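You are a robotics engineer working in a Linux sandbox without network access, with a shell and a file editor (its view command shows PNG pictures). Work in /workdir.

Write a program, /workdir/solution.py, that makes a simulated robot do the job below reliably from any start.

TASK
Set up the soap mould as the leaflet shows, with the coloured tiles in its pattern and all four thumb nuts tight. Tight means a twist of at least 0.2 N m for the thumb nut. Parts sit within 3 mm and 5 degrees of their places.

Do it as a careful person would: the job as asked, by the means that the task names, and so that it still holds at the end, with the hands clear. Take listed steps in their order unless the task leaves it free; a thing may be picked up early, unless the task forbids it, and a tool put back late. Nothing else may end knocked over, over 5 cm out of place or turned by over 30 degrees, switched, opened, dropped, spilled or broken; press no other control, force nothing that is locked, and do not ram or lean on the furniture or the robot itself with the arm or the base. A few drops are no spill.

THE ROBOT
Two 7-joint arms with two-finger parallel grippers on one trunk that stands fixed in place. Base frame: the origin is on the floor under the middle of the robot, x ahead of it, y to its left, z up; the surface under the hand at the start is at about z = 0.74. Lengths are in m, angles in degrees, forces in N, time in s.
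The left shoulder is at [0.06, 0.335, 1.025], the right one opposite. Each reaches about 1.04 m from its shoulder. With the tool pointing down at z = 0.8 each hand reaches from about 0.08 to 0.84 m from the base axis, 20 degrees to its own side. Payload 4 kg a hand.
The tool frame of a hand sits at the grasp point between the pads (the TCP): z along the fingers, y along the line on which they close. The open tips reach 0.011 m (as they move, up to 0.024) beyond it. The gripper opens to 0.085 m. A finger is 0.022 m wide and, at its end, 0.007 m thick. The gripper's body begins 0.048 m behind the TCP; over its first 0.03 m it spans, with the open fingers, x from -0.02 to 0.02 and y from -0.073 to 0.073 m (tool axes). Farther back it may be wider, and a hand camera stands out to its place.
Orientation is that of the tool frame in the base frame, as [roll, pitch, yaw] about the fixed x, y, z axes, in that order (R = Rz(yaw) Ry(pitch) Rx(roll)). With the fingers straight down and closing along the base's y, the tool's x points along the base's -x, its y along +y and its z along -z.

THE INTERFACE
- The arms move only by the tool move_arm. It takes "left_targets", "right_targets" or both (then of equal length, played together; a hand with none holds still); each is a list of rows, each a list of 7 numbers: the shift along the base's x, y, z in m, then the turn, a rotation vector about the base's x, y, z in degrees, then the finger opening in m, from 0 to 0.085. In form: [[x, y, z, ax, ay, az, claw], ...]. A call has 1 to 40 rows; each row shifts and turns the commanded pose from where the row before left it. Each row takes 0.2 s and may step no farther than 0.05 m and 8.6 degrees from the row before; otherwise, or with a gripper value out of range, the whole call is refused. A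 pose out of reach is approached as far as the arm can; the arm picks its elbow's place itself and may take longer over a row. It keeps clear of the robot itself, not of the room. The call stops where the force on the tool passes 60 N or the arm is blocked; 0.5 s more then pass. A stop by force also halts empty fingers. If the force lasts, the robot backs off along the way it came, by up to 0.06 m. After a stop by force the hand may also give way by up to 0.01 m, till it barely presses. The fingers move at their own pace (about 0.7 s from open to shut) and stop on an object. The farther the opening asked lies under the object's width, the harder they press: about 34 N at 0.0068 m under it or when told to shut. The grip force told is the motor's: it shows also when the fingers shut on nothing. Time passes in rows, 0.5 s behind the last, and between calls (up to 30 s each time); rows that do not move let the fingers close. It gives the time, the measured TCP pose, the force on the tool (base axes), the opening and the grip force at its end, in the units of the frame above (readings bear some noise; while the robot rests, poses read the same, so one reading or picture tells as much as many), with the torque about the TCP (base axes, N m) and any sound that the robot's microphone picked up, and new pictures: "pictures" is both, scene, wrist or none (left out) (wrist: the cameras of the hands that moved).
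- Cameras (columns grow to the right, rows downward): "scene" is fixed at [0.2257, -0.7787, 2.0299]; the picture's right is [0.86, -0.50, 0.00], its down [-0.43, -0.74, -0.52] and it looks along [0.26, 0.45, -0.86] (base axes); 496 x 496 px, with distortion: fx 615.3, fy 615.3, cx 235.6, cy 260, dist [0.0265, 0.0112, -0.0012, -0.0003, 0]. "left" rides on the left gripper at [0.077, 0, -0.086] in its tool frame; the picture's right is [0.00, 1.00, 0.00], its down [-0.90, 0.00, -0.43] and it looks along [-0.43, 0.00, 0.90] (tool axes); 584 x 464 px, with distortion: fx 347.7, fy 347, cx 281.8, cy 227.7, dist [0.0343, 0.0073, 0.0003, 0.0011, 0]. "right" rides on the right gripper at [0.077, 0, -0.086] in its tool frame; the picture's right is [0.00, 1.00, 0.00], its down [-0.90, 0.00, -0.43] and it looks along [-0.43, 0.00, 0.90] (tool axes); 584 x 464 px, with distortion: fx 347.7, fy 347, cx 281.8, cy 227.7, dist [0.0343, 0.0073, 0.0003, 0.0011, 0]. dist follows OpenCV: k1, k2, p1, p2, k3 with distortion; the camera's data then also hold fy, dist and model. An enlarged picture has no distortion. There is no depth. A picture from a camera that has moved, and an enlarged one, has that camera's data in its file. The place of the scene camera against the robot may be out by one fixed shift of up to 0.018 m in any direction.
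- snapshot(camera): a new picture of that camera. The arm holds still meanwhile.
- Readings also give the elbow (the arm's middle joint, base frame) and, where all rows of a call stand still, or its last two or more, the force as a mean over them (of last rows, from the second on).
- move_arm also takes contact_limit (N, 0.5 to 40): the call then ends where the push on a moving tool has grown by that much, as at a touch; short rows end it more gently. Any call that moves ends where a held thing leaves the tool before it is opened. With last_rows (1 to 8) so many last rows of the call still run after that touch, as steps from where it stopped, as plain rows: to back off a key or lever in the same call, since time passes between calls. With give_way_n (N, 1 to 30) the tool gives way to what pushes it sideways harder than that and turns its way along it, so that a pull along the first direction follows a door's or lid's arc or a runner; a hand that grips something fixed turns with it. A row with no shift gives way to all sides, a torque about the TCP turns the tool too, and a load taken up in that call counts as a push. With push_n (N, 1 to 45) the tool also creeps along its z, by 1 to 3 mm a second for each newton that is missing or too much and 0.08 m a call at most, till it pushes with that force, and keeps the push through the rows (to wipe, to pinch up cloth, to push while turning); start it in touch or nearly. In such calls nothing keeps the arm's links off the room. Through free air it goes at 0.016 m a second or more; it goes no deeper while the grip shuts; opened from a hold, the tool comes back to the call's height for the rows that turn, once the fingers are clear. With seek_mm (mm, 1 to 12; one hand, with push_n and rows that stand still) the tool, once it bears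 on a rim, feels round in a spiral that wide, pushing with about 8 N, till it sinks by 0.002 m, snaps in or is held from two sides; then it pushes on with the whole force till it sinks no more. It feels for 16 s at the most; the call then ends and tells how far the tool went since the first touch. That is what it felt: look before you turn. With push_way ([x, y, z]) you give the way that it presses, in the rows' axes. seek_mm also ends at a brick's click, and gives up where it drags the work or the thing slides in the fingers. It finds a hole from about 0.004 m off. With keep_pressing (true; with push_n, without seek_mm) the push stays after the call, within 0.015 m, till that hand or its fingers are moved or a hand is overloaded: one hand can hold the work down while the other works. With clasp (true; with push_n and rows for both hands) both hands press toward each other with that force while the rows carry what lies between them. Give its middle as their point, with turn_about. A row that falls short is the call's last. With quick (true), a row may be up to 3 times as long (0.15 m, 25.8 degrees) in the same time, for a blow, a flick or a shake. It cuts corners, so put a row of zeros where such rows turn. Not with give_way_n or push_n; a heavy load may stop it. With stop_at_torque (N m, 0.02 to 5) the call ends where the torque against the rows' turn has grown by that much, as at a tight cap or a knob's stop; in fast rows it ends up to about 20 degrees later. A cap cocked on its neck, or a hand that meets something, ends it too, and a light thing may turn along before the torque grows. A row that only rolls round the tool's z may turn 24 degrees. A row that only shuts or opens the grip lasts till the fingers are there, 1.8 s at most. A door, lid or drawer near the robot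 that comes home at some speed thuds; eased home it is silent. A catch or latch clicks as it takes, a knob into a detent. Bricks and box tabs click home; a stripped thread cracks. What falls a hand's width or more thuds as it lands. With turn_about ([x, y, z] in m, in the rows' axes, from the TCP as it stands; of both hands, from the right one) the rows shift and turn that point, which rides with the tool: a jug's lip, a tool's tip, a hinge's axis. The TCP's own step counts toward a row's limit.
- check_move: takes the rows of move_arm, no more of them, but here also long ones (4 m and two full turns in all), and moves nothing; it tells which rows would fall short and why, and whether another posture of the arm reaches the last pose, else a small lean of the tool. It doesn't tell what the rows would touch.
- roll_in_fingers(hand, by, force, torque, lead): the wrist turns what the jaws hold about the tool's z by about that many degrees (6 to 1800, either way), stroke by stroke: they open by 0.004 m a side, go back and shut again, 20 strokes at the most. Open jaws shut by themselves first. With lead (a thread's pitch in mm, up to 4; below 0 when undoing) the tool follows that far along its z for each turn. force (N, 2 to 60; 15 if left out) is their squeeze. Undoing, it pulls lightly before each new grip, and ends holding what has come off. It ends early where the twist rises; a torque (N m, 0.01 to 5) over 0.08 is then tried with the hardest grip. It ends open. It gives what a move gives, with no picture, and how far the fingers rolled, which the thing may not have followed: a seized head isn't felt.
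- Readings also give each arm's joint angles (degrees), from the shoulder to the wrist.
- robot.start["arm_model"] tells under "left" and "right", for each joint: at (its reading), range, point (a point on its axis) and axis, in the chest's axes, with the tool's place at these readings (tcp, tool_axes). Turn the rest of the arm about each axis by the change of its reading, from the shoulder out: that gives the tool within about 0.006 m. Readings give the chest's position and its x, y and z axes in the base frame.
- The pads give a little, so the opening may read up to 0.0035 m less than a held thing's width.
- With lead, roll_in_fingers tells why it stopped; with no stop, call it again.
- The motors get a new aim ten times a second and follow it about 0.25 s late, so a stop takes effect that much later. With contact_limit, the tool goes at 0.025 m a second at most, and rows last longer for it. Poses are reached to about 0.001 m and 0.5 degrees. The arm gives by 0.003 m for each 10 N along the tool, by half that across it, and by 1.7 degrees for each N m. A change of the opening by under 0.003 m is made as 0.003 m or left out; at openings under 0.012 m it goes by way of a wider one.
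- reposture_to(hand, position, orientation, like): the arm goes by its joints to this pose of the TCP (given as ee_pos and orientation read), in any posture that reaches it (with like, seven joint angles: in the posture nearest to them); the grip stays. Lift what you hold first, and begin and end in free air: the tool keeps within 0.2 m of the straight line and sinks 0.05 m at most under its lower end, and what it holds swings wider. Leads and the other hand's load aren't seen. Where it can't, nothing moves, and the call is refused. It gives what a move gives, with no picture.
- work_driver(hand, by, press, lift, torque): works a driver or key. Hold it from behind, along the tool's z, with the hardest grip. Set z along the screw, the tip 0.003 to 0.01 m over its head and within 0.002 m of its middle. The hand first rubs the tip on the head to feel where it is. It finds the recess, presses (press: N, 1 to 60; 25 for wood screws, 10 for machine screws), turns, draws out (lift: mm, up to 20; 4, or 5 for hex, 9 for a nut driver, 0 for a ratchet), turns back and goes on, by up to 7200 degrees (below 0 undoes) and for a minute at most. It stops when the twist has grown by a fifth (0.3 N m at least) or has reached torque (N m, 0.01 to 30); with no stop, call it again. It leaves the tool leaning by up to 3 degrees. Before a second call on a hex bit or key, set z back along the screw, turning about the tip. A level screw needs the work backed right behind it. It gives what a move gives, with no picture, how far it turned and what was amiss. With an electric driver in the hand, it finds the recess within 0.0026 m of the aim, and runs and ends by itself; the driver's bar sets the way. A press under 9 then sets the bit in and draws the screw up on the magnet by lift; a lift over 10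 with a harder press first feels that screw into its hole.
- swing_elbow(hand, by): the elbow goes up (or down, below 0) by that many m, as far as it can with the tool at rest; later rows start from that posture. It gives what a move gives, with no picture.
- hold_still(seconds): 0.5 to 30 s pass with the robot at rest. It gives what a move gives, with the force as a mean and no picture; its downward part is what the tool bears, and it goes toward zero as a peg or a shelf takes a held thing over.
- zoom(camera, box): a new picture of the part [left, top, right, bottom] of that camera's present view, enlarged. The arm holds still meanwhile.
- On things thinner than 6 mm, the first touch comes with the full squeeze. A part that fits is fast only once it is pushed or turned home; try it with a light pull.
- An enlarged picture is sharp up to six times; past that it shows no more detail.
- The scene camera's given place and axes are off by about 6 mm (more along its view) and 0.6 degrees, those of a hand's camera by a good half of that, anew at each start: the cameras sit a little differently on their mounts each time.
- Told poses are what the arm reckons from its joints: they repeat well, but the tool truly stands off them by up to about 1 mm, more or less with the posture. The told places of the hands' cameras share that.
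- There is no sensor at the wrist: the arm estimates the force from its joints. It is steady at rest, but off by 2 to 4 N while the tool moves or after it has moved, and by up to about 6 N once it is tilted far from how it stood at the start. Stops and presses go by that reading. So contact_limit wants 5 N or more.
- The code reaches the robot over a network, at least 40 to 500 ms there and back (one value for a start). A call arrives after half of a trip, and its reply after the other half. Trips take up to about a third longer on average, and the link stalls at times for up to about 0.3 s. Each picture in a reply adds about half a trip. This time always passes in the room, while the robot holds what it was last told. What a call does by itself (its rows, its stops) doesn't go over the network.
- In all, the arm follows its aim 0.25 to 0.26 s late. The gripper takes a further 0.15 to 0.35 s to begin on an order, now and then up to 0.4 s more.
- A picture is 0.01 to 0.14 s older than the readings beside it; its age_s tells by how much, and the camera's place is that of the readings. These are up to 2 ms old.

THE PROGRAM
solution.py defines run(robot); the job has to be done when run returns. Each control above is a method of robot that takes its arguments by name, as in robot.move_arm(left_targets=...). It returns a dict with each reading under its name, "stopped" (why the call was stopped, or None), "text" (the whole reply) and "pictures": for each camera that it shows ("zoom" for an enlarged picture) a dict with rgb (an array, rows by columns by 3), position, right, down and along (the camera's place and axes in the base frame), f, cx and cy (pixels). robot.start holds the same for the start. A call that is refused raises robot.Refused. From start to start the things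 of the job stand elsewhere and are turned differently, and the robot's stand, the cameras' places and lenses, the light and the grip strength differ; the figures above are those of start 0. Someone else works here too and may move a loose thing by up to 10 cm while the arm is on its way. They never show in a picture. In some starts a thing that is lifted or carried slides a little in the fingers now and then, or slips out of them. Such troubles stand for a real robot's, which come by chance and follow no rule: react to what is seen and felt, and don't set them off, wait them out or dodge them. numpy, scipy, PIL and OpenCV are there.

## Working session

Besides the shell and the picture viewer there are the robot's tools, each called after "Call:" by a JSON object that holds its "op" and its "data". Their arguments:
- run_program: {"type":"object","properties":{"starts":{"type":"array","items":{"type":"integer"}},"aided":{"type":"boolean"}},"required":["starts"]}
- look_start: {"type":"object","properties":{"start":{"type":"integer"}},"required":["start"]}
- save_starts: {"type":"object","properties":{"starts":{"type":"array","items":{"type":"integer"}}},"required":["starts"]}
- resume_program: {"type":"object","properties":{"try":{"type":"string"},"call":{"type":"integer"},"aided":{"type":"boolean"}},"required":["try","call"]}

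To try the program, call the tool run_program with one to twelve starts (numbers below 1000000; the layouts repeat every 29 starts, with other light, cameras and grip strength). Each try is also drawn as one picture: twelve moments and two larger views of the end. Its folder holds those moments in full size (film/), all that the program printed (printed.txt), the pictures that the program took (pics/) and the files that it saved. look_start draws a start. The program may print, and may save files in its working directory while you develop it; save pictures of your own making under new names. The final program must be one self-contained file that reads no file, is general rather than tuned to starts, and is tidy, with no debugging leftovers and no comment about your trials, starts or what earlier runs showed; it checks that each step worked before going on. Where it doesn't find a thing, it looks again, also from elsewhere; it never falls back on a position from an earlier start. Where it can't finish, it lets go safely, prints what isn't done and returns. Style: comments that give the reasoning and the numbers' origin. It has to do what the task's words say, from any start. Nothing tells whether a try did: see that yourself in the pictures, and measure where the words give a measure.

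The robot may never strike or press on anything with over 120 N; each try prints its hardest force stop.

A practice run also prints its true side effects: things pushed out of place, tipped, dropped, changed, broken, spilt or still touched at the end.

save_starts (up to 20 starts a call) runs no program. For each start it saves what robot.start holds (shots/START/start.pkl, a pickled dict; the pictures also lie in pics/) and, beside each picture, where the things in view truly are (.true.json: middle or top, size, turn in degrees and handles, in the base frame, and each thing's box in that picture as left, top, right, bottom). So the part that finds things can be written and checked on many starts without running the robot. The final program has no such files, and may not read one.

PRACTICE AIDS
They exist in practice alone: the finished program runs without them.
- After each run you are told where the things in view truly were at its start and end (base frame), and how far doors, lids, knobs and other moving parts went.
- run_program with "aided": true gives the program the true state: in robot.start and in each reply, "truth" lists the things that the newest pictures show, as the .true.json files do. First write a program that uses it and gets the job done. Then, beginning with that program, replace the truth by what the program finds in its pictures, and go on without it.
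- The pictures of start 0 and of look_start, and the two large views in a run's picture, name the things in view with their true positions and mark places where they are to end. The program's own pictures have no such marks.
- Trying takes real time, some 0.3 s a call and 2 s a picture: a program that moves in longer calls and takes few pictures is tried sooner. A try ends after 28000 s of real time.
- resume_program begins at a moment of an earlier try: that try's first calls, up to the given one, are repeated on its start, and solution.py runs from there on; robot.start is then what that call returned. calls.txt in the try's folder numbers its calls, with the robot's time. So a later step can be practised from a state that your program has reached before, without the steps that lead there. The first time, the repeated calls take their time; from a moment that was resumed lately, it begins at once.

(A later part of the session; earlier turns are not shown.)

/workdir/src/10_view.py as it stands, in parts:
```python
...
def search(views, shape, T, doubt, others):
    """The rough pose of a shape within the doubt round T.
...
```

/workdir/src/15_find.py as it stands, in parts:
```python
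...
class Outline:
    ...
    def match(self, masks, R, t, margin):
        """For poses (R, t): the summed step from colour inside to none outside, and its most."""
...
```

```bash
cd /workdir && cat src/40_scene.py src/50_plan.py
```

```text
# ------------------------------------------------------------------- scene

# The part of the table that the arms can work on, in cells of 1 cm.
CELLS = np.stack([*np.meshgrid(np.arange(0.2, 1.0, 0.01), np.arange(-0.8, 0.8, 0.01), indexing="ij"),
                  np.full((80, 160), TABLE)], -1)


def table_tone(views):
    """The table's tone in a camera: the commonest one in the middle of the work area."""
    spots = CELLS[28:64, 20:140].reshape(-1, 3)
    tones = np.concatenate([sample(v.own_tone, v.pixels(spots[v.sees(spots)])) for v in views])
    tone = np.median(tones, 0)
    for _ in range(3):
        apart = np.abs(tones - tone)[:, :2].max(1)
        tone = np.median(tones[apart <= max(0.05, apart.min())], 0)
    return tone


def sliding(T, mm, degrees):
    """The doubt of a pose that may have slid and turned on the table."""
    upright = np.arange(3) == np.abs(T[2, :3]).argmax()
    return spread(mm * ~upright, degrees * upright)


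def levelled(kind, T):
    """A pose set level on the table or the rack if it nearly lies so, and whether it does not."""
    k = np.abs(T[2, :3]).argmax()
    spin = np.cross(T[:3, k] * np.sign(T[2, k]), UP)
    centre, half = kind.hull
    middle = (T @ centre)[:3, 3]
    for floor in (TABLE, TABLE + RACK.size[2]):
        if norm(spin) < np.radians(2.5) and abs(middle[2] - half[k] - floor) < 3 * MM:
            rot = Rotation.from_rotvec(spin).as_matrix() @ T[:3, :3]
            return frame((*middle[:2], floor + half[k]), rot) @ inv(centre), False
    return T, True


class Scene:
    """What is known of the things on the table, and how they are found in views."""

    def __init__(self):
        self.parts, self.slots, self.base, self.rack, self.card = [], [], None, None, []
        self.ground = np.zeros(CELLS.shape[:2])       # distance to the table's rim or a strange thing

    def things(self, *but):
        """All that lies in a known place."""
        parts = [p for p in self.parts if p.state in ("seen", "known")]
        return [p for p in (self.base, self.rack, *parts) if p is not None and p not in but]

    def loose(self, *but):
        return [p for p in self.things(self.base, self.rack, *but) if p.seat is None]

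    def vacant(self, kind):
        return [slot for slot in self.slots if slot.kind is kind and slot.part is None]

    def obstacles(self, point, *but, within=0.36):
        near = [p for p in self.things(*but) if norm(p.middle - point) < within]
        return grown(self.card, 8 * MM) + [b for p in near for b in p.bulk]

    def screens(self, *but):
        """The boxes that may hide an edge."""
        return [b for p in self.things(*but) for b in grown(p.solids, -0.15 * MM)]

    def mould(self):
        return BASE.shape.joined([(p.kind.shape, p.seat) for p in self.parts if p.seat is not None])

    def set_base(self, T):
        self.base.pose = T
        for p in self.parts:
            if p.seat is not None:
                p.pose = T @ p.seat

    def map_ground(self, views):
        spots = CELLS.reshape(-1, 3)
        known = np.zeros(len(spots), bool)
        for p in self.things():
            known |= (np.abs(put(inv(p.pose @ p.kind.hull[0]), spots)) < p.kind.hull[1] + 0.025).all(1)
        bare = np.zeros(len(spots), bool)
        for view in views:
            bare |= view.sees(spots) & (sample(tinted(view.tone, None), view.pixels(spots)) < 0)
        bare, known = bare.reshape(CELLS.shape[:2]), known.reshape(CELLS.shape[:2])
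        # The table's front rim runs across the robot: its rows are the ones that are mostly bare.
        table = ndimage.binary_closing(bare | known, iterations=2)
        table[:np.argmax((bare | known)[:, 30:130].mean(1) > 0.7)] = False
        labels, _ = ndimage.label(table)
        table = ndimage.binary_fill_holes(labels == np.bincount(labels[table]).argmax())
        self.ground = ndimage.distance_transform_edt(table) * 0.01

    def inland(self, points):
        """How far points lie inside the free part of the table."""
        at = (np.asarray(points)[..., :2] - CELLS[0, 0, :2]) / 0.01
        return ndimage.map_coordinates(self.ground, np.moveaxis(at, -1, 0), order=1)

    def masks(self, kind, views, *but):
        """Each view with where it shows the kind's colour; 0 where a known thing is in the way."""
        known = self.things(*but)
        alike = {"brass": ("brass", "yellow", "wood")}.get(kind.tint, (kind.tint,))
        tiles = [p for p in known if p.kind.tile and p.seat is not None]
        tall = [b for p in known if p.kind not in (BASE, RACK) and p not in tiles for b in p.bulk]
        same = [b for p in known if p.kind.tint in alike and p.kind is not BASE for b in p.bulk]
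        masks = []
        for view in views:
            mask = tinted(view.tone, kind.tint)
            if kind.tint in ("wood", "brass") and self.rack is not None:
                # The rack's hue lies close to that of shaded wood, which then counts for less.
                mask[view.covered(self.rack.solids) & (view.tone[..., 2] < -0.2) & (mask > 0)] *= 0.3
            blind = view.covered(tall) & (mask < 0) | view.covered(grown(same, 2 * MM) + grown(self.card, 6 * MM))
            if self.base in known and BASE.tint in alike:
                on_it = [b for p in self.parts if p.seat is not None for b in grown(p.bulk, -1.5 * MM)]
                blind |= view.covered(grown(self.base.bulk, 2 * MM)) & ~view.covered(on_it)
            if self.ground.any():
                # The floor beside the table is as pale as a divider.
                pixels = np.stack(np.meshgrid(*(np.arange(0, n, 4) for n in view.size)), -1)
                off = np.uint8(self.inland(view.on_level(pixels, TABLE)) < 0.012)
                blind |= cv2.resize(off, view.size, interpolation=cv2.INTER_NEAREST).astype(bool) & (mask > 0)
            mask[blind] = 0
            masks.append((view, mask))
        return masks

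    def sharpen(self, kind, views, T, *but, doubt=(4, 4), count=2):
        """Fit a thing, each way round, to the edges in the views nearest to it; returns pose and share.

        What lies level on the table or the rack is held so; all else is free to tilt.
        doubt: in mm and degrees."""
        middle = put(T, kind.hull[0][:3, 3])
        views = sorted((v for v in views if v.sees(middle[None], margin=5)[0]),
                       key=lambda v: norm(v.eye - middle))[:count] or views
        fits = []
        # No board comes to stand on its head.
        for flip in [kind.flips[0], *(flip for flip in kind.flips[1:] if (T @ flip)[2, 2] > -0.8)]:
            start, free = levelled(kind, T @ flip)
            for play in (doubt, (3, 3))[:1 + free]:
                doubts = spread(*play) if free else sliding(start, *play)
                pose, share, edges = fit(views, kind.shape, start, doubts, self.screens(*but))
                start, free = levelled(kind, pose)
            # A way round that shows few edges must not win just because these few all match.
            fits.append((edges * (share - 0.5), start, share))
        note("    flips", kind.name, [round(f[2], 2) for f in fits])  #dev
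        return max(fits, key=lambda f: f[0])[1:]

    def crowding(self, kind, T, *but):
        """How deep a thing at T would cut into the others; no two take up the same room."""
        return -clearance(moved(T, kind.shape.boxes), [b for p in self.things(self.rack, *but) for b in p.solids])

    def find(self, kind, views):
        """The pose of a thing of a kind that lies as it was laid out and is not known yet, or None."""
        def allowed(points):
            return ((points > CELLS[0, 0]) & (points < CELLS[-1, -1]))[:, :2].all(1)

        # The ways to lie (roll, lift, tilt): boards may rest on the rack or on its rim.
        rests = {END: [(0, 0.008, 7), (90, 0.018, 12)], SHORT: [(0, 0.008, 0)], LONG: [(0, 0.008, 0)]}
        masks = self.masks(kind, views)
        found = [(good - lift, T) for roll, lift, tilt in rests.get(kind, [(0, 0, 0)])
                 for T, good in propose(masks, kind.outline, turn("x", roll), allowed, lift, tilt)]
        found = sorted((f for f in found if self.crowding(kind, f[1]) < 5 * MM), key=lambda f: -f[0])
        fits = [(good, *self.sharpen(kind, views, T)) for good, T in found[:3] if good > max(0.4, found[0][0] - 0.12)]
        good, T, share = max(fits, key=lambda f: f[0] + f[2], default=(0, None, 0))
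        note("  found", kind.name, good, share, T is None or T[:3, 3])  #dev
        return T if good + share > 1.3 else None

    def locate(self, part, views, within):
        """The pose of a part that may lie anyhow, within some distance of where it was; or None."""
        def allowed(points):
            return (self.inland(points) > 0) & (np.hypot(*(points - part.middle)[:, :2].T) < within)

        def rated(T):
            T, share = self.sharpen(kind, views, T, part, doubt=(6, 10), count=4)
            total, most = kind.outline.match(masks, T[None, :3, :3], T[None, :3, 3], 2 * MM)
            match = total[0] / max(most[0] + 6, 28) + share + snugness(views, kind.shape, T, self.screens(part))
            sunk = max(self.crowding(kind, T, part), TABLE - put(T, kind.shape.points)[:, 2].min())
            # A fit that is free to tilt always matches a little better than a level one.
            return match - 0.1 * levelled(kind, T)[1] - np.clip(sunk / MM / 10 - 0.2, 0, 0.4), T

        if not views:
            return None
        kind, masks = part.kind, self.masks(part.kind, views, part)
        # It rests on the table, or tilted on something that is as high as the studs at most.
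        rests = [(turn("y", 90), 0, 0), *((turn("x", roll), 0, 0) for roll in kind.rolls),
                 *((turn("x", roll), STUD_TOP * MM, 45) for roll in kind.rolls if roll % 90 == 0)]
        found = [f for rest, lift, tilt in rests for f in sorted(
            propose(masks, kind.outline, rest, allowed, lift, tilt), key=lambda f: -f[1])[:2]]
        least = max([0.35, *(good - 0.25 for _, good in found)])
        starts = [part.pose, *(T for T, good in found if good > least)]
        starts += [T for slot in self.vacant(kind) if allowed((T := self.base.pose @ slot.seats[0])[None, :3, 3])[0]]
        fits = sorted(map(rated, starts), key=lambda f: -f[0])
        score, T = max([fits[0], *(rated(T) for _, T in fits[:2])], key=lambda f: f[0])
        note("  located", kind.name, score, T[:3, 3], T[2, :3], len(starts))  #dev
        self.score = score  #dev
        if kind is NUT and abs(T[2, 2]) < 0.95:
            T = T @ kind.spun("z", np.degrees(np.arctan2(-T[2, 0], T[2, 1])))      # its x axis lies level
        # Each of the three measures gives 0.7 to 1 for the part itself.
        return T if score > 1.9 else None

    def review(self, views):
        """Check what some views show of the things that a falling part may have pushed."""
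        for part in (self.base, self.rack, *self.loose()):
            shape = self.mould() if part is self.base else part.kind.shape
            others = self.screens(part, *(p for p in self.parts if part is self.base and p.seat is not None))
            seen = [v for v in views if v.sees(part.middle[None], margin=20)[0]]
            T, share, count = fit(seen, shape, part.pose, sliding(part.pose, 2, 1), others, wide=False)
            if count < 40 or share > 0.8:
                continue
            for play in ((20, 8), (4, 2)):
                T, better, _ = fit(seen, shape, T, sliding(T, *play), others)
            note("review", part, share, better, S(gap(part.pose, T)))  #dev
            if better > max(0.75, share + 0.1):
                self.set_base(T) if part is self.base else setattr(part, "pose", T)
            elif share < 0.6 and part in self.parts:
                part.state = "moved"

    def take_stock(self, views):
        """Look for all that is still missing in the views; returns the kinds that are left."""
        if self.base is None:
            T = self.find(BASE, views)
            self.base = None if T is None else Part(BASE, T)
        if self.rack is None and (T := self.find(RACK, views)) is not None:
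            # The rack's plate looks the same both ways round; the dividers in its slots do not.
            ways = [[(kind, *self.sharpen(kind, views, R @ slot, doubt=(3, 4))) for kind, slot in SLOTS]
                    for R in (T, T @ RACK.spun("z", 180))]
            k = np.argmax([sum(share for *_, share in way) for way in ways])
            note("  rack", [[round(w[2], 2) for w in way] for way in ways])  #dev
            self.rack = Part(RACK, T @ RACK.spun("z", 180 * k))
            self.parts += [Part(kind, pose) for kind, pose, share in ways[k] if share > 0.65]
        for kind in self.missing():
            if kind in self.missing() and (T := self.find(kind, views)) is not None:
                self.parts.append(Part(kind, T))
        return self.missing() + [BASE] * (self.base is None) + [RACK] * (self.rack is None)

    def missing(self):
        left = list(KIT)
        for part in self.parts:
            if part.kind in left:
                left.remove(part.kind)
        return left


# ---------------------------------------------------------------- planning

HEADROOM = 0.03             # of hand and load over the highest thing on the table: a load may sag
PLAY = 7 * MM               # between each open finger and the part that it goes for
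TIGHT = 3.5 * MM            # the same where parts stand close together
LEANS = (0, 12, -12, 24, -24, 36, -36, 48, -48, 60, -60)    # a leaning tool reaches farther
MEETING = np.array([0.46, 0.0, 0.98])       # free air in front of the robot, where the hands meet


class Grip:
    """A way to hold a part. up (to the hand) and across (the closing line) are in its frame.

    lean: about the closing line; roll: about the part's length, so that the pads tip
    the part as they close. tool is the hand's pose once they have, take the one before.
    shallow: with the very tips, which is good for clearing a part away only."""

    def __init__(self, kind, up, across, offset, lean, roll=0, play=PLAY, shallow=False):
        self.height = height = np.abs(up) @ kind.size
        depth = min(22 * MM, max(height - 2.5 * MM, 0.8 * height))
        round_ = kind is NUT and abs(across[2]) < 0.5
        self.width = kind.width if round_ else np.abs(across) @ kind.size
        # From the top, across the thickness or the boss: the hold in which a part is fitted.
        self.proper = up[2] > 0.5 and (round_ or abs(across[1]) > 0.5)
        if self.proper:
            self.width, depth = kind.width, kind.depth
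        if shallow:
            self.proper, depth = False, min(8 * MM, depth / 2)
        rot = turn(across, lean) @ np.c_[np.cross(up, across), across, -up]
        tips = kind.hull[0][:3, 3] + (offset, 0, 0) + up * (height / 2 - depth)
        pivot = frame(tips + up * depth / 2)
        # A leaning pad reaches down with a corner, so its middle stays higher and goes on farther.
        slant = np.radians(lean)
        tips += (up * 10 * abs(np.sin(slant)) + np.cross(up, across) * 8 * np.sin(2 * slant)) * MM
        self.tool = frame(tips - rot[:, 2] * tip_depth(self.width), rot)
        self.take = pivot @ frame(rot=turn("x", roll)) @ inv(pivot) @ self.tool
        self.opening = self.width + 2 * play + depth * abs(np.sin(np.radians(roll)))
        self.load = moved(inv(self.tool), [kind.hull])
        self.up, self.offset, self.lean, self.roll = up, abs(offset), abs(lean), abs(roll)
        self.cost = (self.lean + 400 * self.offset + 4 * self.roll + 20 * (play < PLAY) + 30 * shallow
                     + 30 * (up[2] > 0.5 and not self.proper))


def grips(kind, up=UP):
    """All ways to take a part of which the side nearest to up (own frame) lies on top."""
    k = np.abs(up).argmax()
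    return grips_from(kind, k, np.sign(up[k]))


@functools.lru_cache(None)
def grips_from(kind, k, sign):
    up = np.eye(3)[k] * sign
    lines = [s * e for e in np.eye(3) for s in (1, -1) if e @ up == 0 and e @ kind.size < 0.06]
    if kind is NUT and k == 2:
        lines = [turn("z", angle)[0] for angle in range(0, 360, 30)]
    offsets = [0] if k == 0 else [*kind.offsets]
    ways = list(itertools.product(lines, offsets, LEANS))
    if kind.size[0] > 0.1 and k:
        if k == 2:
            ways += itertools.product(lines, offsets, (0, 24, -24), (15, -15, 30, -30))
        # A board that stands or lies close along something else may still be free toward an end.
        outer = np.linspace(0.046, kind.size[0] / 2 - 0.012, 1 + int(kind.size[0] / 0.1))
        ways += itertools.product(lines, [*outer, *-outer], LEANS)
        offsets += [*outer, *-outer]
    ways += itertools.product(lines, offsets, LEANS[:5], [0], [TIGHT], (False, True))
    return sorted((Grip(kind, up, *way) for way in ways), key=lambda grip: grip.cost)


class Planner(Scene):
    """Chooses arms, grips and places; it moves nothing."""

    def __init__(self, arms):
        super().__init__()
        self.arms = arms
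        self.misses = []        # tool poses at which a grip came to nothing

    @property
    def cruise(self):
        tops = [p.middle[2] + np.abs(p.pose[2, :3]) @ p.kind.hull[1] for p in self.loose()]
        return max([TABLE + STUD_TOP * MM, *tops]) + HEADROOM

    def raised(self, tool, load=()):
        """A tool pose lifted as far as it takes to clear all parts."""
        return shifted(tool, UP * max(0.0, self.cruise - lowest(moved(tool, [*hand_boxes(0.03), *load]))))

    def other(self, arm):
        return self.arms[arm is self.arms[0]]

    def room(self, tool, opening, *but):
        """Clearance of a hand from the table and from all things but the named ones."""
        hand = moved(tool, hand_boxes(opening))
        return min(clearance(hand, self.obstacles(tool[:3, 3], *but)), lowest(hand) - TABLE + 3 * MM)

    def effort(self, arm, tool, opening, load, *but):
        """How awkward a pose is for a hand that comes to it from above; infinite if it cannot."""
        over = self.raised(tool, load)
        if not (arm.reaches(tool) and arm.reaches(over)):
            return np.inf
        room = self.room(tool, opening, *but)
        if room < 1.5 * MM or clearance(moved(over, hand_boxes(opening)), self.card) < 10 * MM:
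            return np.inf
        return abs(arm.wound(tool)) / 30 - min(room, 8 * MM) / MM + 10 * arm.stretch(tool)

    def taking(self, arm, part, grip, pose=None, *but):
        """The effort to take a part; a grip that has failed at this very place comes last."""
        tool = (part.pose if pose is None else pose) @ grip.take
        failed = sum(norm((T - tool)[:3, 3]) < 0.01 and (np.abs(T[:3, :3].T @ tool[:3, :3]).diagonal() > 0.985).all()
                     for T in self.misses)
        return self.effort(arm, tool, grip.opening, grip.load, part, *but) + 60 * failed

    def fitting(self, arm, part, grip, slot):
        """The effort to fit a part with a grip, and the seat for it."""
        # A nut is turned in the hold in which it is set on, so the tool has to stand upright.
        if not grip.proper or grip.roll or grip.offset > 0.03 or grip.lean > (0 if slot.kind is NUT else 36):
            return np.inf, None
        return min(((self.effort(arm, self.base.pose @ seat @ grip.tool, grip.width + 10 * MM, grip.load, part), seat)
                    for seat in slot.seats), key=lambda way: way[0])

    def fitting_grips(self, part, slot):
        """The ways (cost, arm, grip) in which a part can be set into a slot."""
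        ways = [(grip.cost + self.fitting(arm, part, grip, slot)[0], arm, grip)
                for grip in grips(part.kind) for arm in self.arms]
        return sorted((way for way in ways if way[0] < np.inf), key=lambda way: way[0])

    def any_grips(self, part):
        """The ways (cost, arm, grip) to take a part just for moving it."""
        return [(grip.cost, arm, grip) for grip in grips(part.kind, part.pose[2, :3]) for arm in self.arms]

    def best_pick(self, part, ways, pose=None, *but):
        """The best of some ways (cost, arm, grip) once the taking is counted in, or None."""
        best = (np.inf,)
        for cost, arm, grip in ways:
            # No taking has an effort below -8.
            if cost - 8 < best[0]:
                best = min(best, (cost + self.taking(arm, part, grip, pose, *but), arm, grip), key=lambda way: way[0])
        return best if best[0] < np.inf else None

    def meeting(self, kind, giver, grip):
        """Where a part that is held the wrong way up passes to the other hand: (pose, grip) or None."""
        taker = self.other(giver)
        hold = moved(grip.tool, hand_boxes(grip.width + 8 * MM))
        for second in grips(kind):
            if not second.proper or second.lean or second.roll or clearance(
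                    hold, moved(second.tool, hand_boxes(second.opening))) < 1.5 * MM:
                continue
            # The hands come from their own sides, both leaning alike.
            a, b = grip.tool[:3, 2], second.tool[:3, 2]
            sideways = unit(b - a) * giver.side
            for down in [unit(a + b)] if a @ b > -0.9 else [turn(a, k) @ grip.tool[:3, 0] for k in range(0, 360, 45)]:
                pose = frame(MEETING, np.array([np.cross(down, sideways), sideways, -down])) @ inv(kind.hull[0])
                if all(arm.reaches(pose @ g.tool) and abs(arm.wound(pose @ g.tool)) < 110
                       for arm, g in ((giver, grip), (taker, second))):
                    return pose, second
        return None

    def passing_grips(self, part, slot):
        """The ways (cost, arm, grip) to take a part that is not upright and hand it over.

        It is best if the other hand can fit it straight away."""
        ways = []
        for grip, arm in itertools.product(grips(part.kind, part.pose[2, :3]), self.arms):
            if grip.lean <= 24 and not grip.roll and (meeting := self.meeting(part.kind, arm, grip)):
                fits = self.fitting(self.other(arm), part, meeting[1], slot)[0] < np.inf
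                ways.append((grip.cost + 40 * (not fits), arm, grip))
        return sorted(ways, key=lambda way: way[0])

    def spot(self, arm, part, grip, ways, keep_free=()):
        """A free place where a hand can set a part down, so that one of the ways takes it again.

        With no ways, or none that works, any free place is given. The part keeps its top side."""
        level = turn("x", np.degrees(np.arctan2(*grip.up[1:]))) if grip.up[0] == 0 else turn("y", -90 * grip.up[0])
        centre, half = part.kind.hull
        taken = [*keep_free, *(b for p in self.things(part) for b in moved(p.pose, [p.kind.hull]))]
        spots = CELLS[::2, ::2].reshape(-1, 3)
        free = np.min([self.inland(spots), *(np.hypot(*np.maximum(np.abs(put(inv(T), spots)) - size, 0)[:, :2].T)
                                             for T, size in taken)], 0)
        spots = spots[free > 0.04]
        # Best are places in front of the robot, near the hand's own side, with room round them.
        spots = spots[np.argsort(np.hypot(*(spots[:, :2] - (0.48, 0.12 * arm.side)).T)
                                 - 2 * np.minimum(free[free > 0.04], 0.07))]
        fallback = None
        for point, yaw in itertools.product(spots[:300], range(0, 360, 30)):
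            pose = frame(point + UP * (np.abs(grip.up) @ half), turn("z", yaw) @ level) @ inv(centre)
            hull = moved(pose, [part.kind.hull])
            if (arm.stretch(pose @ grip.tool) < REACH
                    and self.inland(put(hull[0][0], CORNERS * half)).min() > 0.03
                    and clearance(hull, taken) > 0.015
                    and self.effort(arm, pose @ grip.tool, grip.opening, grip.load, part) < np.inf):
                if not ways or self.best_pick(part, ways, pose):
                    return pose, True
                fallback = pose if fallback is None else fallback
        return fallback, False

    def shortfall(self, base):
        """By how much an upright hand that turns a nut lacks reach or room, at the worst stud."""
        lacks = []
        for x, y in STUDS:
            tools = [frame(put(base, np.array([x, y, 105]) * MM), leaning(twist)) for twist in range(0, 360, 45)]
            lacks.append(min(arm.stretch(tools[0]) for arm in self.arms) - (REACH - 0.012))
            if max(lacks) < 0:
                low = [b for tool in tools for b in moved(shifted(tool, -0.02 * UP), hand_boxes(0.04)[-1:])]
                lacks.append(0.02 - clearance(low, self.card))
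        return max(lacks)

    def stud_holds(self, shift):
        """A stud and a tool pose for each hand, by which they can slide the base together; or None."""
        holds = [[], []]
        for k, (x, y), twist in itertools.product((0, 1), STUDS, range(0, 360, 45)):
            # The studs stand 10 mm proud of the sides.
            tool = frame(put(self.base.pose, np.array([x, y, STUD_TOP - 8.5]) * MM) + UP * tip_depth(STUD), leaning(twist))
            cost = sum(self.effort(self.arms[k], shifted(tool, d), STUD + 2 * PLAY, (), *self.things()) for d in (0, shift))
            if cost < np.inf:
                holds[k].append((cost, tool))
        for (_, left), (_, right) in sorted(itertools.product(*holds), key=lambda pair: pair[0][0] + pair[1][0]):
            if left[1, 3] > right[1, 3] + 0.06 and clearance(*(moved(T, hand_boxes(0.03)) for T in (left, right))) > 0.025:
                return left, right
        return None

    def best_slide(self):
        """How to slide the base within reach: (shift, tool poses, swept boxes, parts in the way) or None."""
        base, best = self.base.pose, (np.inf, None)
        fixed = [*self.card, *self.rack.solids[:1]]
        least = min(5 * MM, clearance(moved(base, [BASE.hull]), fixed) - MM)
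        shifts = [np.array([x, y, 0]) / 100 for x in range(-22, 3, 2) for y in range(-20, 21, 2)]
        for shift in sorted(shifts, key=norm):
            if norm(shift) > best[0]:
                break
            if self.shortfall(shifted(base, shift)) > 0:
                continue
            swept = [b for k in np.linspace(0.1, 1, 10) for b in moved(shifted(base, k * shift), [BASE.hull])]
            if clearance(swept, fixed) < least or self.inland(put(swept[-1][0], CORNERS * BASE.hull[1])).min() < 0.015:
                continue
            in_way = [p for p in self.loose() if clearance(swept, moved(p.pose, [p.kind.hull])) < 5 * MM]
            # Clearing a part away is as much bother as 0.1 m more of sliding.
            cost = norm(shift) + 0.1 * len(in_way)
            if cost < best[0] and (tools := self.stud_holds(shift)):
                best = cost, (shift, tools, swept, in_way)
        return best[1]

    def lookouts(self, arm, point, distance):
        """Poses from which an arm's camera sees a point from a distance."""
        outward = unit((point - arm.shoulder)[:2])
        poses = [self.raised(arm.facing(point, leaning(twist, outward * lean), distance, -5))
                 for lean in (0, -15, 15, -30, 30, 45) for twist in range(0, 360, 30)]
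        return [T for T in poses if arm.reaches(T) and self.room(T, WIDE_OPEN) > 0.015]

    def viewpoints(self, point, distance, count):
        """An arm, and poses from which its camera sees a point from well apart."""
        arm = self.arms[int(point[1] < 0)]
        poses = self.lookouts(arm, point, distance)
        chosen = sorted(poses, key=lambda T: norm((T @ LENS)[:2, 3] - point[:2]))[:1]
        while 0 < len(chosen) < count:
            # Apart counts up to 0.6 of the distance: beyond that a steeper view is better.
            chosen.append(max(poses, key=lambda T: 0.2 * (T @ LENS)[2, 3] + min(
                0.6 * distance, *(norm((T @ LENS - C @ LENS)[:3, 3]) for C in chosen))))
        return arm, sorted(chosen, key=lambda T: abs(arm.wound(T) - np.copysign(180, arm.wound_now)))
```

```bash
cd /workdir && cat src/00_head.py src/20_parts.py; cat dev/main6.py; cat dev/mk
```

```text
import contextlib
import copy
import functools
import itertools

import cv2
import numpy as np
from scipy import ndimage
from scipy.spatial import ConvexHull
from scipy.spatial.transform import Rotation

MM = 0.001
UP = np.array([0.0, 0.0, 1.0])
HANDS = ("left", "right")
CORNERS = np.array(list(itertools.product((-1, 1), repeat=3)))
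LATTICE = np.array(list(itertools.product(np.linspace(-1, 1, 5), repeat=3)))


# ------------------------------------------------------------------ frames

def frame(pos=(0, 0, 0), rot=None):
    """A rigid pose as a 4 x 4 matrix."""
    T = np.eye(4)
    T[:3, 3] = pos
    if rot is not None:
        T[:3, :3] = rot
    return T


def turn(axis, degrees):
    """Rotation matrix about a named axis or a unit vector."""
    if isinstance(axis, str):
        axis = np.eye(3)["xyz".index(axis)]
    return cv2.Rodrigues(np.asarray(axis, float) * np.radians(degrees))[0]


def flat(x, y, z, yaw):
    """Pose of a thing that stands upright."""
    return frame((x, y, z), turn("z", yaw))


def nudge(d):
    """Pose from a shift (m) and a rotation vector (rad)."""
    return frame(d[:3], Rotation.from_rotvec(d[3:]).as_matrix())


def gap(A, B):
    """The nudge that leads from A to B, in the axes of A."""
    D = inv(A) @ B
    return np.r_[D[:3, 3], Rotation.from_matrix(D[:3, :3]).as_rotvec()]


def inv(T):
    return frame(-T[:3, :3].T @ T[:3, 3], T[:3, :3].T)


def put(T, points):
    return np.asarray(points, float) @ T[:3, :3].T + T[:3, 3]


def shifted(T, d):
    return frame(T[:3, 3] + d, T[:3, :3])


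def heading(T):
    return np.degrees(np.arctan2(T[1, 0], T[0, 0]))


def wrap(degrees, period=360.0):
    return (degrees + period / 2) % period - period / 2


def unit(v):
    return v / np.maximum(np.linalg.norm(v, axis=-1, keepdims=True), 1e-12)


def norm(v):
    return float(np.linalg.norm(v))


def spread(mm, degrees):
    """Six tolerances of a pose, in m and rad, from mm and degrees."""
    return np.r_[np.broadcast_to(mm, 3) * MM, np.radians(np.broadcast_to(degrees, 3))]


# ------------------------------------------------------------------- parts
# Sizes in mm, measured on close pictures of the kit. Each part has its origin in the
# middle of its foot, x along its length and z up; the fingers close along its y.

TABLE = 0.74
DECK = 14.0                     # top of the base
RIM = DECK + 40.0               # top of the boards that stand on it
STUDS = [(x, y) for x in (-110.0, 110.0) for y in (-72.5, 72.5)]
STUD_TOP = 65.0
STUD = 6 * MM
POCKETS = [(x, y) for y in (31.0, -31.0) for x in (-69.0, -23.0, 23.0, 69.0)]
GROOVES = [(-95.4, 11.0), (-46.0, 5.0), (0.0, 5.0), (46.0, 5.0), (95.4, 11.0)]   # place, width
COLOURS = ("pink", "yellow", "green", "blue")


def base_shape():
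    shape = Shape(6)
    shape.loop(rectangle(131.15, 91.1), DECK)
    shape.loop(rectangle(132, 92), 0, wall=1)
    shape.solid((-131.1, -91.1, 0), (131.1, 91.1, DECK - 3.5))
    for x, y in POCKETS:
        shape.loop(rectangle(21.5, 29.55, x, y), DECK)
        shape.loop(rectangle(21.5, 29.55, x, y), DECK - 3.4, wall=-1)
    for x, y in STUDS:
        shape.ring(x, y, STUD_TOP, 2, n=12)
        shape.post(x, y, RIM + 1, STUD_TOP - 2, 2.9)
    return shape


def side_shape():
    shape = Shape(5)
    notches = [(x + k * width / 2, y) for x, width in GROOVES[::-1]
               for k, y in ((1, 10), (1, 5), (-1, 5), (-1, 10))]
    shape.prism([(-120, -10), (120, -10), (120, 10), *notches, (-120, 10)], 0, 40)
    shape.solid((-120, -10, 0), (120, 5, 40))
    ends = [120, *(x for x, y in notches if y == 10), -120]
    for a, b in zip(ends[::2], ends[1::2]):
        shape.solid((a, 4, 0), (b, 10, 40))
    for x in (-110, 110):
        shape.ring(x, -2.5, 40, 3.6, n=12)
    return shape


def board_shape(length, thickness, slots=(), upward=True):
    """A board 40 high; its slots are 5 wide and 20 deep, with a bevel of 2 at the mouth."""
    shape = Shape(4, slack=2.2)     # seen edge-on, its upper and lower edges run together
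    level = (lambda z: z) if upward else (lambda z: 40 - z)
    cuts = [(x + dx, z) for x in slots[::-1]
            for dx, z in ((4.5, 40), (2.5, 38), (2.5, 20), (-2.5, 20), (-2.5, 38), (-4.5, 40))]
    a, t = length / 2, thickness / 2
    outline = [(-a, 0), (a, 0), (a, 40), *cuts, (-a, 40)]
    shape.prism([(x, level(z)) for x, z in outline], -t, t, axis=1)
    # Only its ends tell where it is along its length, so their outline gets more points.
    for x, z in itertools.product((-a, a), (0, 40)):
        shape.line((x, 0.7 - t, z), (x, t - 0.7, z), (-x * z, 0, 0), t / 4)
    shape.solid((-a, -t, level(0)), (a, t, level(20)))
    ends = [-a, *(x + dx for x in slots for dx in (-2.5, 2.5)), a]
    for x0, x1 in zip(ends[::2], ends[1::2]):
        shape.solid((x0, -t, level(0)), (x1, t, level(40)))
    return shape


def tile_shape(colour):
    """A plate with a boss on it; each colour has a boss of its own form."""
    shape = Shape(3)
    shape.prism(rectangle(28, 20), 0, 7.2)
    shape.solid((-28, -20, 0), (28, 20, 7.2))
    if colour in ("yellow", "green"):
        a, b = (11.8, 11.8) if colour == "yellow" else (19.7, 10.3)
        shape.ring(0, 0, 18.2, a, b)
        shape.ring(0, 0, 7.2, a, b, wall=1)
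        core = 0.7 * a, 0.7 * b
    else:
        hexagon = [(-11.2, -9.6), (11.2, -9.6), (19.8, 0), (11.2, 9.6), (-11.2, 9.6), (-19.8, 0)]
        corners = np.array(hexagon) if colour == "pink" else rectangle(17.7, 10)
        shape.loop(corners, 18.2)
        shape.loop(corners, 7.2, wall=1)
        core = np.abs(corners[0])
    shape.solid((-core[0], -core[1], 7), (*core, 18.2))
    return shape


NUT_HEIGHT = 15.0


def nut_shape():
    """A knurled head, 26 across and 10 high, on a collar."""
    shape = Shape(3, slack=2.6)     # brass blooms where it glares
    shape.ring(0, 0, NUT_HEIGHT, 12.55, n=32)
    for z, radius, n in ((5, 12.6, 32), (NUT_HEIGHT, 3.35, 24), (0, 3.35, 24), (0, 6.5, 24)):
        shape.ring(0, 0, z, radius, n=n)
    # Four crossed boxes stand for the round head.
    for angle in range(0, 180, 45):
        shape.boxes += moved(flat(0, 0, 0, angle), [box((-11.5, -4.8, 5), (11.5, 4.8, NUT_HEIGHT))])
    shape.solid((-4.5, -4.5, 0), (4.5, 4.5, 6))
    return shape


def rack_shape():
    shape = Shape(6)
    shape.prism(rectangle(82, 114.5), 0, 8)
    shape.solid((-82, -114.5, 0), (82, 114.5, 8))
    for x in (-13, 67):
        shape.solid((x - 6, -114.5, 8), (x + 6, 114.5, 18))
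    for y in (-68, 68):
        shape.solid((-80, y - 11, 8), (-58, y + 11, 18))
    return shape


class Kind:
    """A sort of part: its size, edges and colour, and how it is gripped.

    flips: the axes about which a half turn gives the same outline but another pose;
    width: between the pads; depth: of the finger tips under its top;
    offsets: places along its length where it may be gripped."""

    def __init__(self, name, size, shape, tint, flips="", width=0, depth=0, offsets=(0, -23, 23)):
        self.name, self.shape, self.tint = name, shape, tint
        self.size, self.offsets = np.array(size) * MM, np.array(offsets) * MM
        self.width, self.depth = width * MM, depth * MM
        self.hull = box((-size[0] / 2, -size[1] / 2, 0), (size[0] / 2, size[1] / 2, size[2]))
        self.flips = [np.eye(4), *(self.spun(axis, 180) for axis in flips)]
        self.tile = tint in COLOURS
        # It may come to rest turned by these angles about x; a nut also tips till its head touches.
        self.rolls = (0, 37.6, 90, 180) if tint == "brass" else (0, 90, 180) if self.tile else (0, 90)
        # Colour is matched with the plate of a tile, the head of a nut, and the whole of all else.
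        corners, low, high = rectangle(size[0] / 2, size[1] / 2), 0, 7.2 if self.tile else size[2]
        if tint == "brass":
            corners, low = [turn("z", a)[:2, 0] * size[0] / 2 for a in range(0, 360, 30)], 5
        self.outline = Outline(corners, low, high, shape.points)

    def spun(self, axis, degrees):
        """A turn about the part's middle."""
        return self.hull[0] @ frame(rot=turn(axis, degrees)) @ inv(self.hull[0])


BASE = Kind("base", (264, 184, DECK), base_shape(), "white")
RACK = Kind("rack", (164, 229, 8), rack_shape(), "brown")
SIDE = Kind("grooved side", (240, 20, 40), side_shape(), "wood", "z", 20, 22)
END = Kind("end board", (129, 10, 40), board_shape(129, 10), "wood", "", 10, 22)
SHORT = Kind("short divider", (129, 4, 40), board_shape(129, 4, (0,)), "white", "x", 4, 22)
# The long divider is gripped between two slots, since the short ones pass through these.
LONG = Kind("long divider", (179, 4, 40), board_shape(179, 4, (-46, 0, 46), False), "white", "x",
            4, 20, (-23, 23))
NUT = Kind("thumb nut", (26, 26, NUT_HEIGHT), nut_shape(), "brass", "", 26, 12.5, (0,))
TILES = {colour: Kind(f"{colour} tile", (56, 40, 18.5), tile_shape(colour), colour, "", width, 10, (0,))
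         for colour, width in zip(COLOURS, (20, 24, 21, 20))}
KIT = [SIDE] * 2 + [END] * 2 + [SHORT] * 3 + [LONG] + [*TILES.values()] * 2 + [NUT] * 4
SLOTS = [(LONG, flat(-0.069, 0, 0.008, 90)), *((SHORT, flat(0.027, y, 0.008, 0)) for y in (-0.084, -0.042, 0))]


class Part:
    """A thing on the table. seat is its pose on the base once it is fitted.

    state: "seen" from afar, "known" from close by, "held", or "moved" or "fallen" if it has
    to be found again."""

    def __init__(self, kind, pose, state="seen"):
        self.kind, self.pose, self.seat, self.state = kind, pose, None, state

    def __str__(self):
        return self.kind.name

    @property
    def middle(self):
        return put(self.pose, self.kind.hull[0][:3, 3])

    @property
    def upright(self):
        return self.pose[2, 2] > 0.7

    @property
    def solids(self):
        return moved(self.pose, self.kind.shape.boxes)

    @property
    def bulk(self):
        """The boxes that a hand has to keep clear of."""
        if self.kind is BASE:
            studs = [box((x - 3, y - 3, 0), (x + 3, y + 3, STUD_TOP)) for x, y in STUDS]
            return moved(self.pose, [self.kind.hull, *studs])
        if self.kind is RACK or self.kind.tile:
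            return self.solids
        return moved(self.pose, [self.kind.hull])


class Dropper(Job):
    def hover(self, arm, seat, height, aside=0.0):
        name = "tile" if arm.part.kind.tile else "divider" if arm.part.kind in (SHORT, LONG) else arm.part.kind.name
        self.count[name] = self.count.get(name, 0) + 1
        if self.count[name] in self.plan.get(name, ()):
            self.park(self.other(arm))
            arm.aim = arm.pose
            part, k = arm.part, self.rng.uniform(0.1, 1.05)
            spot = self.spot(arm, part, arm.way, ())[0] if name in ("tile", "thumb nut") and self.rng.uniform() < 0.45 else None
            if spot is not None:
                k = -1
                goal = frame(spot[:3, 3] + UP * 0.045, leaning(twist_and_lean(arm.pose)[0]))
                tilt = frame(rot=turn("y", 55))
                if not arm.reaches(goal @ tilt) or self.room(goal @ tilt, 0.04) < 0.002:
                    tilt = frame(rot=turn("x", 50))
                    goal = shifted(goal, UP * 0.03)
                if arm.reaches(goal @ tilt) and self.room(goal @ tilt, 0.04) > 0.002:
                    goal = goal @ tilt
                self.travel(arm, goal)
                arm.part = None
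                arm.grip(arm.way.width + 0.012)
            else:
                poses = arm.path(self.route(arm, self.raised(self.base.pose @ seat @ inv(arm.held), arm.load)))
                n = min(max(1, int(k * len(poses))), len(poses))
                arm.move(*poses[:max(0, n - 6)])
                rows = []
                for i, to in list(enumerate(poses))[max(0, n - 6):n + 2]:
                    spin = Rotation.from_matrix(to[:3, :3] @ arm.aim[:3, :3].T).as_rotvec(degrees=True)
                    rows.append([*(to[:3, 3] - arm.aim[:3, 3]), *spin, 0 if i < n - 1 else arm.way.width + 0.012])
                    arm.aim = to
                arm.part, arm.claw = None, arm.way.width + 0.012
                arm.play(rows)
            arm.grip(0.0)
            part.pose, part.state = arm.pose @ arm.held, "fallen"
            note("===== DROP", part, k, part.middle, put(inv(self.base.pose), part.middle) * 1e3)
            raise Gone("dropped")
        super().hover(arm, seat, height, aside)


def run(robot):
    job = Dropper(robot)
    job.rng = rng = np.random.default_rng(int(np.asarray(robot.start["pictures"]["left"]["rgb"]).sum()))
    job.count = {}
    most = {"tile": 8, "grooved side": 2, "end board": 2, "divider": 4, "thumb nut": 4}
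    job.plan = {n: [int(rng.integers(m)) + 1] for n, m in most.items() if n == "thumb nut" or rng.uniform() < 0.8}
    note("plan", job.plan)
    try:
        job.survey()
        for slot in job.slots:
            checkpoint(job)
            job.fill(slot)
        print("The mould is set up and its nuts are tight.")
    except Trouble as trouble:
        print(f"Given up: {trouble}.")
    finally:
        job.finish()
#!/bin/sh
cd /workdir; cat src/[0-8]*.py "$@" dev/harness.py > solution.py; python -m py_compile solution.py && rm -rf __pycache__
```

```bash
cd /workdir && ls; ls tries | tail -30; cat dev/harness.py; cat dev/ev dev/lg
```

```text
dev
pics
runs
shots
solution.py
src
start0


# ---- dev harness
import pickle as _pickle, time as _time
class _Spy:
    def __init__(s,robot):
        s._r=robot; s.start=robot.start; s.Refused=robot.Refused; s.n=0; s.f=open('calls.log','w'); s.last=dict(robot.start); s.tag=''
        _pickle.dump(dict(robot.start),open('start.pkl','wb'))
    def __getattr__(s,name):
        def f(**k):
            r=getattr(s._r,name)(**k); s.n+=1; s.last.update(r)
            h='left' if ('left_targets' in k or k.get('hand')=='left' or k.get('camera')=='left') else 'right'
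            o={a:(b if not a.endswith('targets') else len(b)) for a,b in k.items()}
            L=s.last
            s.f.write(f"{s.n} t={L['time_s']} {name} {o} -> {L[h+'_ee_pos']} {L[h+'_orientation']} F{L[h+'_contact_force']} T{L[h+'_ft_torque']} w{L[h+'_grip_width']} g{L[h+'_grip_force']} q7={L[h+'_joint angles'][6]} {r.get('stopped') or ''}")
            ex={a:b for a,b in r.items() if a not in s.start and a not in('truth',) and 'allow a turn' not in a}
            s.f.write(f" {ex if ex else ''}\n"); s.f.flush()
            for c,p in r.get('pictures',{}).items():
                p=dict(p); p['hand']=h; p['r']={a:b for a,b in L.items() if a not in('pictures','text','arm_model')}
                p['png']=cv2.imencode('.png',p.pop('rgb'))[1]
                _pickle.dump(p,open(f'p{s.n:04d}.pkl','wb'))
            return r
        return f
def S(d): return np.round(np.asarray(d)*[1e3,1e3,1e3,57.3,57.3,57.3],2)
_run=run
_spy=None
def note(*a):
    _spy.f.write('   # '+' '.join(str(np.round(x,2 if np.abs(x).max()>1.2 or np.size(x)==3 else 4).tolist() if isinstance(x,(np.ndarray,np.floating,float)) else x) for x in a)+'\n'); _spy.f.flush()
def run(robot):
    global _spy
    _spy=_Spy(robot); t=_time.time()
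    try: _run(_spy)
    finally: note('real time',_time.time()-t)
class _P(_pickle.Pickler):
    def persistent_id(s,o):
        if isinstance(o,Kind): return ('k',o.name)
        if isinstance(o,Link): return ('l',)
        if isinstance(o,type) and globals().get(o.__name__) is o and o.__name__ in ('Scene','Planner','Arm','Part','View','Grip','Shape','Job','Slot','Hands','Dropper'): return ('c',o.__name__)
def checkpoint(b):
    with open(f'state{_spy.n:04d}.pkl','wb') as f: _P(f).dump(b)
    note('checkpoint',_spy.n)
def restore(robot,path):
    link=Link(robot)
    class U(_pickle.Unpickler):
        def persistent_load(s,p):
            if p[0]=='l': return link
            if p[0]=='c': return globals()[p[1]]
            return [k for k in (BASE,RACK,SIDE,END,SHORT,LONG,NUT,*TILES.values()) if k.name==p[1]][0]
    return U(open(path,'rb')).load()
#!/bin/sh
# ev run_start from [to]: events
awk -v a=$2 -v b=${3:-99999} '/^[0-9]/{n=$1} n>=a&&n<=b&&/=====|TROUBLE|found|inspect|sight|# grip|bottom|seated|stands|set down|offered|base\?/{$1="";print n,$0}' /workdir/runs/$(echo $1 | sed s/_/_start/)/calls.log | cut -c1-${4:-130}
#!/bin/sh
# lg run_start from to
awk -v a=$2 -v b=$3 '/^[0-9]/{n=$1} n>=a&&n<=b' /workdir/runs/$(echo $1 | sed s/_/_start/)/calls.log | grep -v '# settle' | sed -e "s/ {'left_mean.*//; s/ {'taken.*//; s/ {'stopped.*//; s/_targets//; s/move_arm //; s/ T\[[^]]*\]//; s/; the commanded.*//; s/'//g; s/ q7=[-0-9.]*//" | cut -c1-${4:-170}ls: cannot access 'tries': No such file or directory
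```

```bash
cd /workdir && ls runs | sed 's/_.*//' | uniq -c | tail -8; cat > dev/liftstat.py <<'E'
import re,glob,ast,numpy as np,collections
out=collections.defaultdict(list)
for f in sorted(glob.glob('/workdir/runs/02[1-6]_*/calls.log')):
    L=open(f).read().split('\n')
    name=None
    for i,l in enumerate(L):
        if '===== pick' in l: name=l.split('pick')[1].split()[0:2]; pk=i
        if l.strip().startswith('# grip') and name:
            calls=[x for x in L[pk:i] if re.match(r'\d',x)]
            nxt=[x for x in L[i+1:i+4] if re.match(r'\d',x)]
            if not nxt: continue
            F=lambda x: ast.literal_eval(re.search(r' F(\[.*?\])',x).group(1))
            try:
                over=F(calls[-3]); g=F(calls[-1]); n=F(nxt[0])
            except Exception as e: continue
            out[name[1] if name[1] in('tile','side','board','nut','divider') else name[0]].append((over[2],g[2],n[2],f.split('/')[3],calls[-1].split()[0]))
            name=None
for k,v in out.items():
    a=np.array([x[:3] for x in v])
    print(k,len(v),'over',np.percentile(a[:,0],[0,2,50,98,100]),'lift',np.percentile(a[:,2],[0,1,2,50,98,100]),'d',np.percentile(a[:,2]-a[:,0],[0,1,2,50,98,100]))
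    print('   ',sorted(v,key=lambda x:x[2])[:4])
E
python dev/liftstat.py
```

```text
     12 019
      4 020
      6 021
      2 022
      1 023
     12 024
     12 025
     12 026
tile 370 over [-3.1   -2.362  0.2    2.562  4.3  ] lift [-4.7   -4.224 -3.7   -1.1    1.962  3.   ] d [-5.3   -4.531 -4.    -1.2    1.062  3.4  ]
    [(-0.1, -0.3, -4.7, '021_start53', '109'), (-1.8, 1.8, -4.6, '024_start57', '85'), (0.0, 0.6, -4.6, '025_start77', '168'), (-0.6, 1.2, -4.5, '021_start53', '73')]
side 117 over [-2.7  -1.7   0.2   3.14  3.9 ] lift [-13.7   -11.356  -4.268  -1.9     0.768   0.8  ] d [-13.3   -11.872  -4.836  -2.     -0.132   0.4  ]
    [(-0.5, 1.6, -13.7, '025_start92', '210'), (0.6, 1.2, -12.7, '026_start112', '183'), (-0.6, 0.4, -4.3, '026_start107', '207'), (0.5, 1.7, -4.2, '026_start102', '194')]
board 92 over [-1.4   -1.1    0.45   2.436  3.   ] lift [-3.    -2.636 -2.436 -0.5    2.536  2.9  ] d [-4.3   -3.572 -3.336 -1.     2.136  2.7  ]
    [(0.3, 0.3, -3.0, '025_start77', '270'), (0.1, -0.2, -2.6, '025_start98', '211'), (0.0, 0.8, -2.4, '026_start102', '313'), (0.2, 1.1, -2.4, '026_start107', '323')]
divider 118 over [-2.5 -2.   0.4  3.   5.5] lift [-3.7   -3.3   -3.232 -0.7    2.366  3.6  ] d [-6.3   -5.843 -4.032 -1.1    1.998  2.3  ]
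    [(-1.1, -1.1, -3.7, '025_start90', '348'), (-0.9, 1.4, -3.3, '025_start77', '380'), (0.8, 2.4, -3.3, '026_start107', '358'), (0.8, 0.6, -3.1, '025_start77', '340')]
nut 113 over [-2.1   -1.652  0.5    3.456  4.4  ] lift [-4.6   -3.488 -3.376 -1.2    1.576  2.9  ] d [-5.6   -4.528 -4.    -1.6    0.5    1.9  ]
    [(-1.4, -0.7, -4.6, '022_start53', '46'), (-1.0, -1.5, -3.5, '021_start53', '557'), (-0.1, 2.2, -3.4, '025_start57', '220'), (-1.2, -0.8, -3.3, '021_start53', '645')]
```

```bash
cd /workdir/dev && ./ev 026_80 215 431 150 | head -70
```

```text
216  seated grooved side [-0.11, 0.32, -0.83, 1.01, -0.06, -0.03] 0.9773 352
216  ===== pick grooved side right 12 True 0.02
219  sight [-0.23, -0.57, 0.0, 0.0, 0.0, 0.38] [0.99, 0.72]
222  grip 0.0199 [-0.49, -0.47, -0.45, -0.11, 0.1, -0.06]
226  ===== DROP grooved side 1.0044 [0.7, -0.04, 0.86] [-0.14, -70.32, 115.41]
226  TROUBLE dropped
241  inspect grooved side [-0.36, -0.33, -0.4, -0.06, 0.14, -0.07]
241  seated grooved side [0.19, -0.46, -0.57, -0.41, 0.0, 0.06] 0.9393 840
250  inspect end board [1.13, -0.51, 1.38, -0.54, -0.3, 180.01]
250  ===== pick end board left 12 True 0.01
252  sight [-0.74, -0.23, 0.0, -0.0, -0.0, -0.08] [1.0]
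255  grip 0.0101 [0.62, 0.94, 0.66, -0.03, 0.12, 0.16]
266  bottom False 0.9297 [0.8, 2.3, 5.5]
272  seated end board [0.03, -1.26, -1.03, -0.22, 0.38, -0.2] 1.0 178
279  inspect end board [0.99, -0.17, 0.0, -0.0, -0.0, 0.07]
279  ===== pick end board left 0 True 0.01
281  sight [-0.62, 0.04, 0.0, 0.0, 0.0, 0.07] [0.99]
284  grip 0.0101 [0.12, 0.3, 0.04, -0.2, 0.2, 0.1]
288  ===== DROP end board 0.8615 [0.62, 0.05, 0.88] [95.43, 0.05, 140.3]
288  TROUBLE dropped
303  inspect end board [-0.39, 0.0, 40.4, -0.0, -179.88, 0.0]
303  ===== pick short divider left 0 True 0.004
305  sight [-0.02, -0.43, 0.0, 0.0, 0.0, -0.01] [1.0]
308  grip 0.004 [-0.63, 0.69, 0.02, -0.1, -0.3, -0.03]
309  set down short divider [0.48, 0.12, 0.74] 90.0
315  stands [-1.01, -0.14, 0.0, 0.0, 0.0, -0.13] 0.9864
315  TROUBLE no hand can bring the end board to where it is needed
329  inspect end board [0.16, 0.0, -0.36, -0.0, 0.13, -0.0]
329  TROUBLE no hand can bring the end board to where it is needed
343  inspect end board [0.23, 0.0, 40.02, -0.0, -179.91, -0.0]
343  TROUBLE no hand can bring the end board to where it is needed
357  inspect end board [-0.52, 0.0, 0.01, -0.0, 0.01, -0.0]
357  TROUBLE no hand can bring the end board to where it is needed
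372  inspect end board [-0.23, 0.0, 0.09, 0.0, -0.16, -0.0]
372  TROUBLE no hand can bring the end board to where it is needed
386  inspect end board [-0.08, 0.0, 40.18, -0.0, 179.92, -0.0]
386  TROUBLE no hand can bring the end board to where it is needed
400  inspect end board [-0.28, 0.0, 0.21, 0.0, -0.03, -0.0]
400  TROUBLE no hand can bring the end board to where it is needed
415  inspect end board [-0.28, 0.0, -0.07, 0.0, 0.03, -0.0]
415  TROUBLE no hand can bring the end board to where it is needed
430  inspect end board [0.36, 0.0, 0.11, -0.0, -0.05, 0.0]
430  TROUBLE no hand can bring the end board to where it is needed
```

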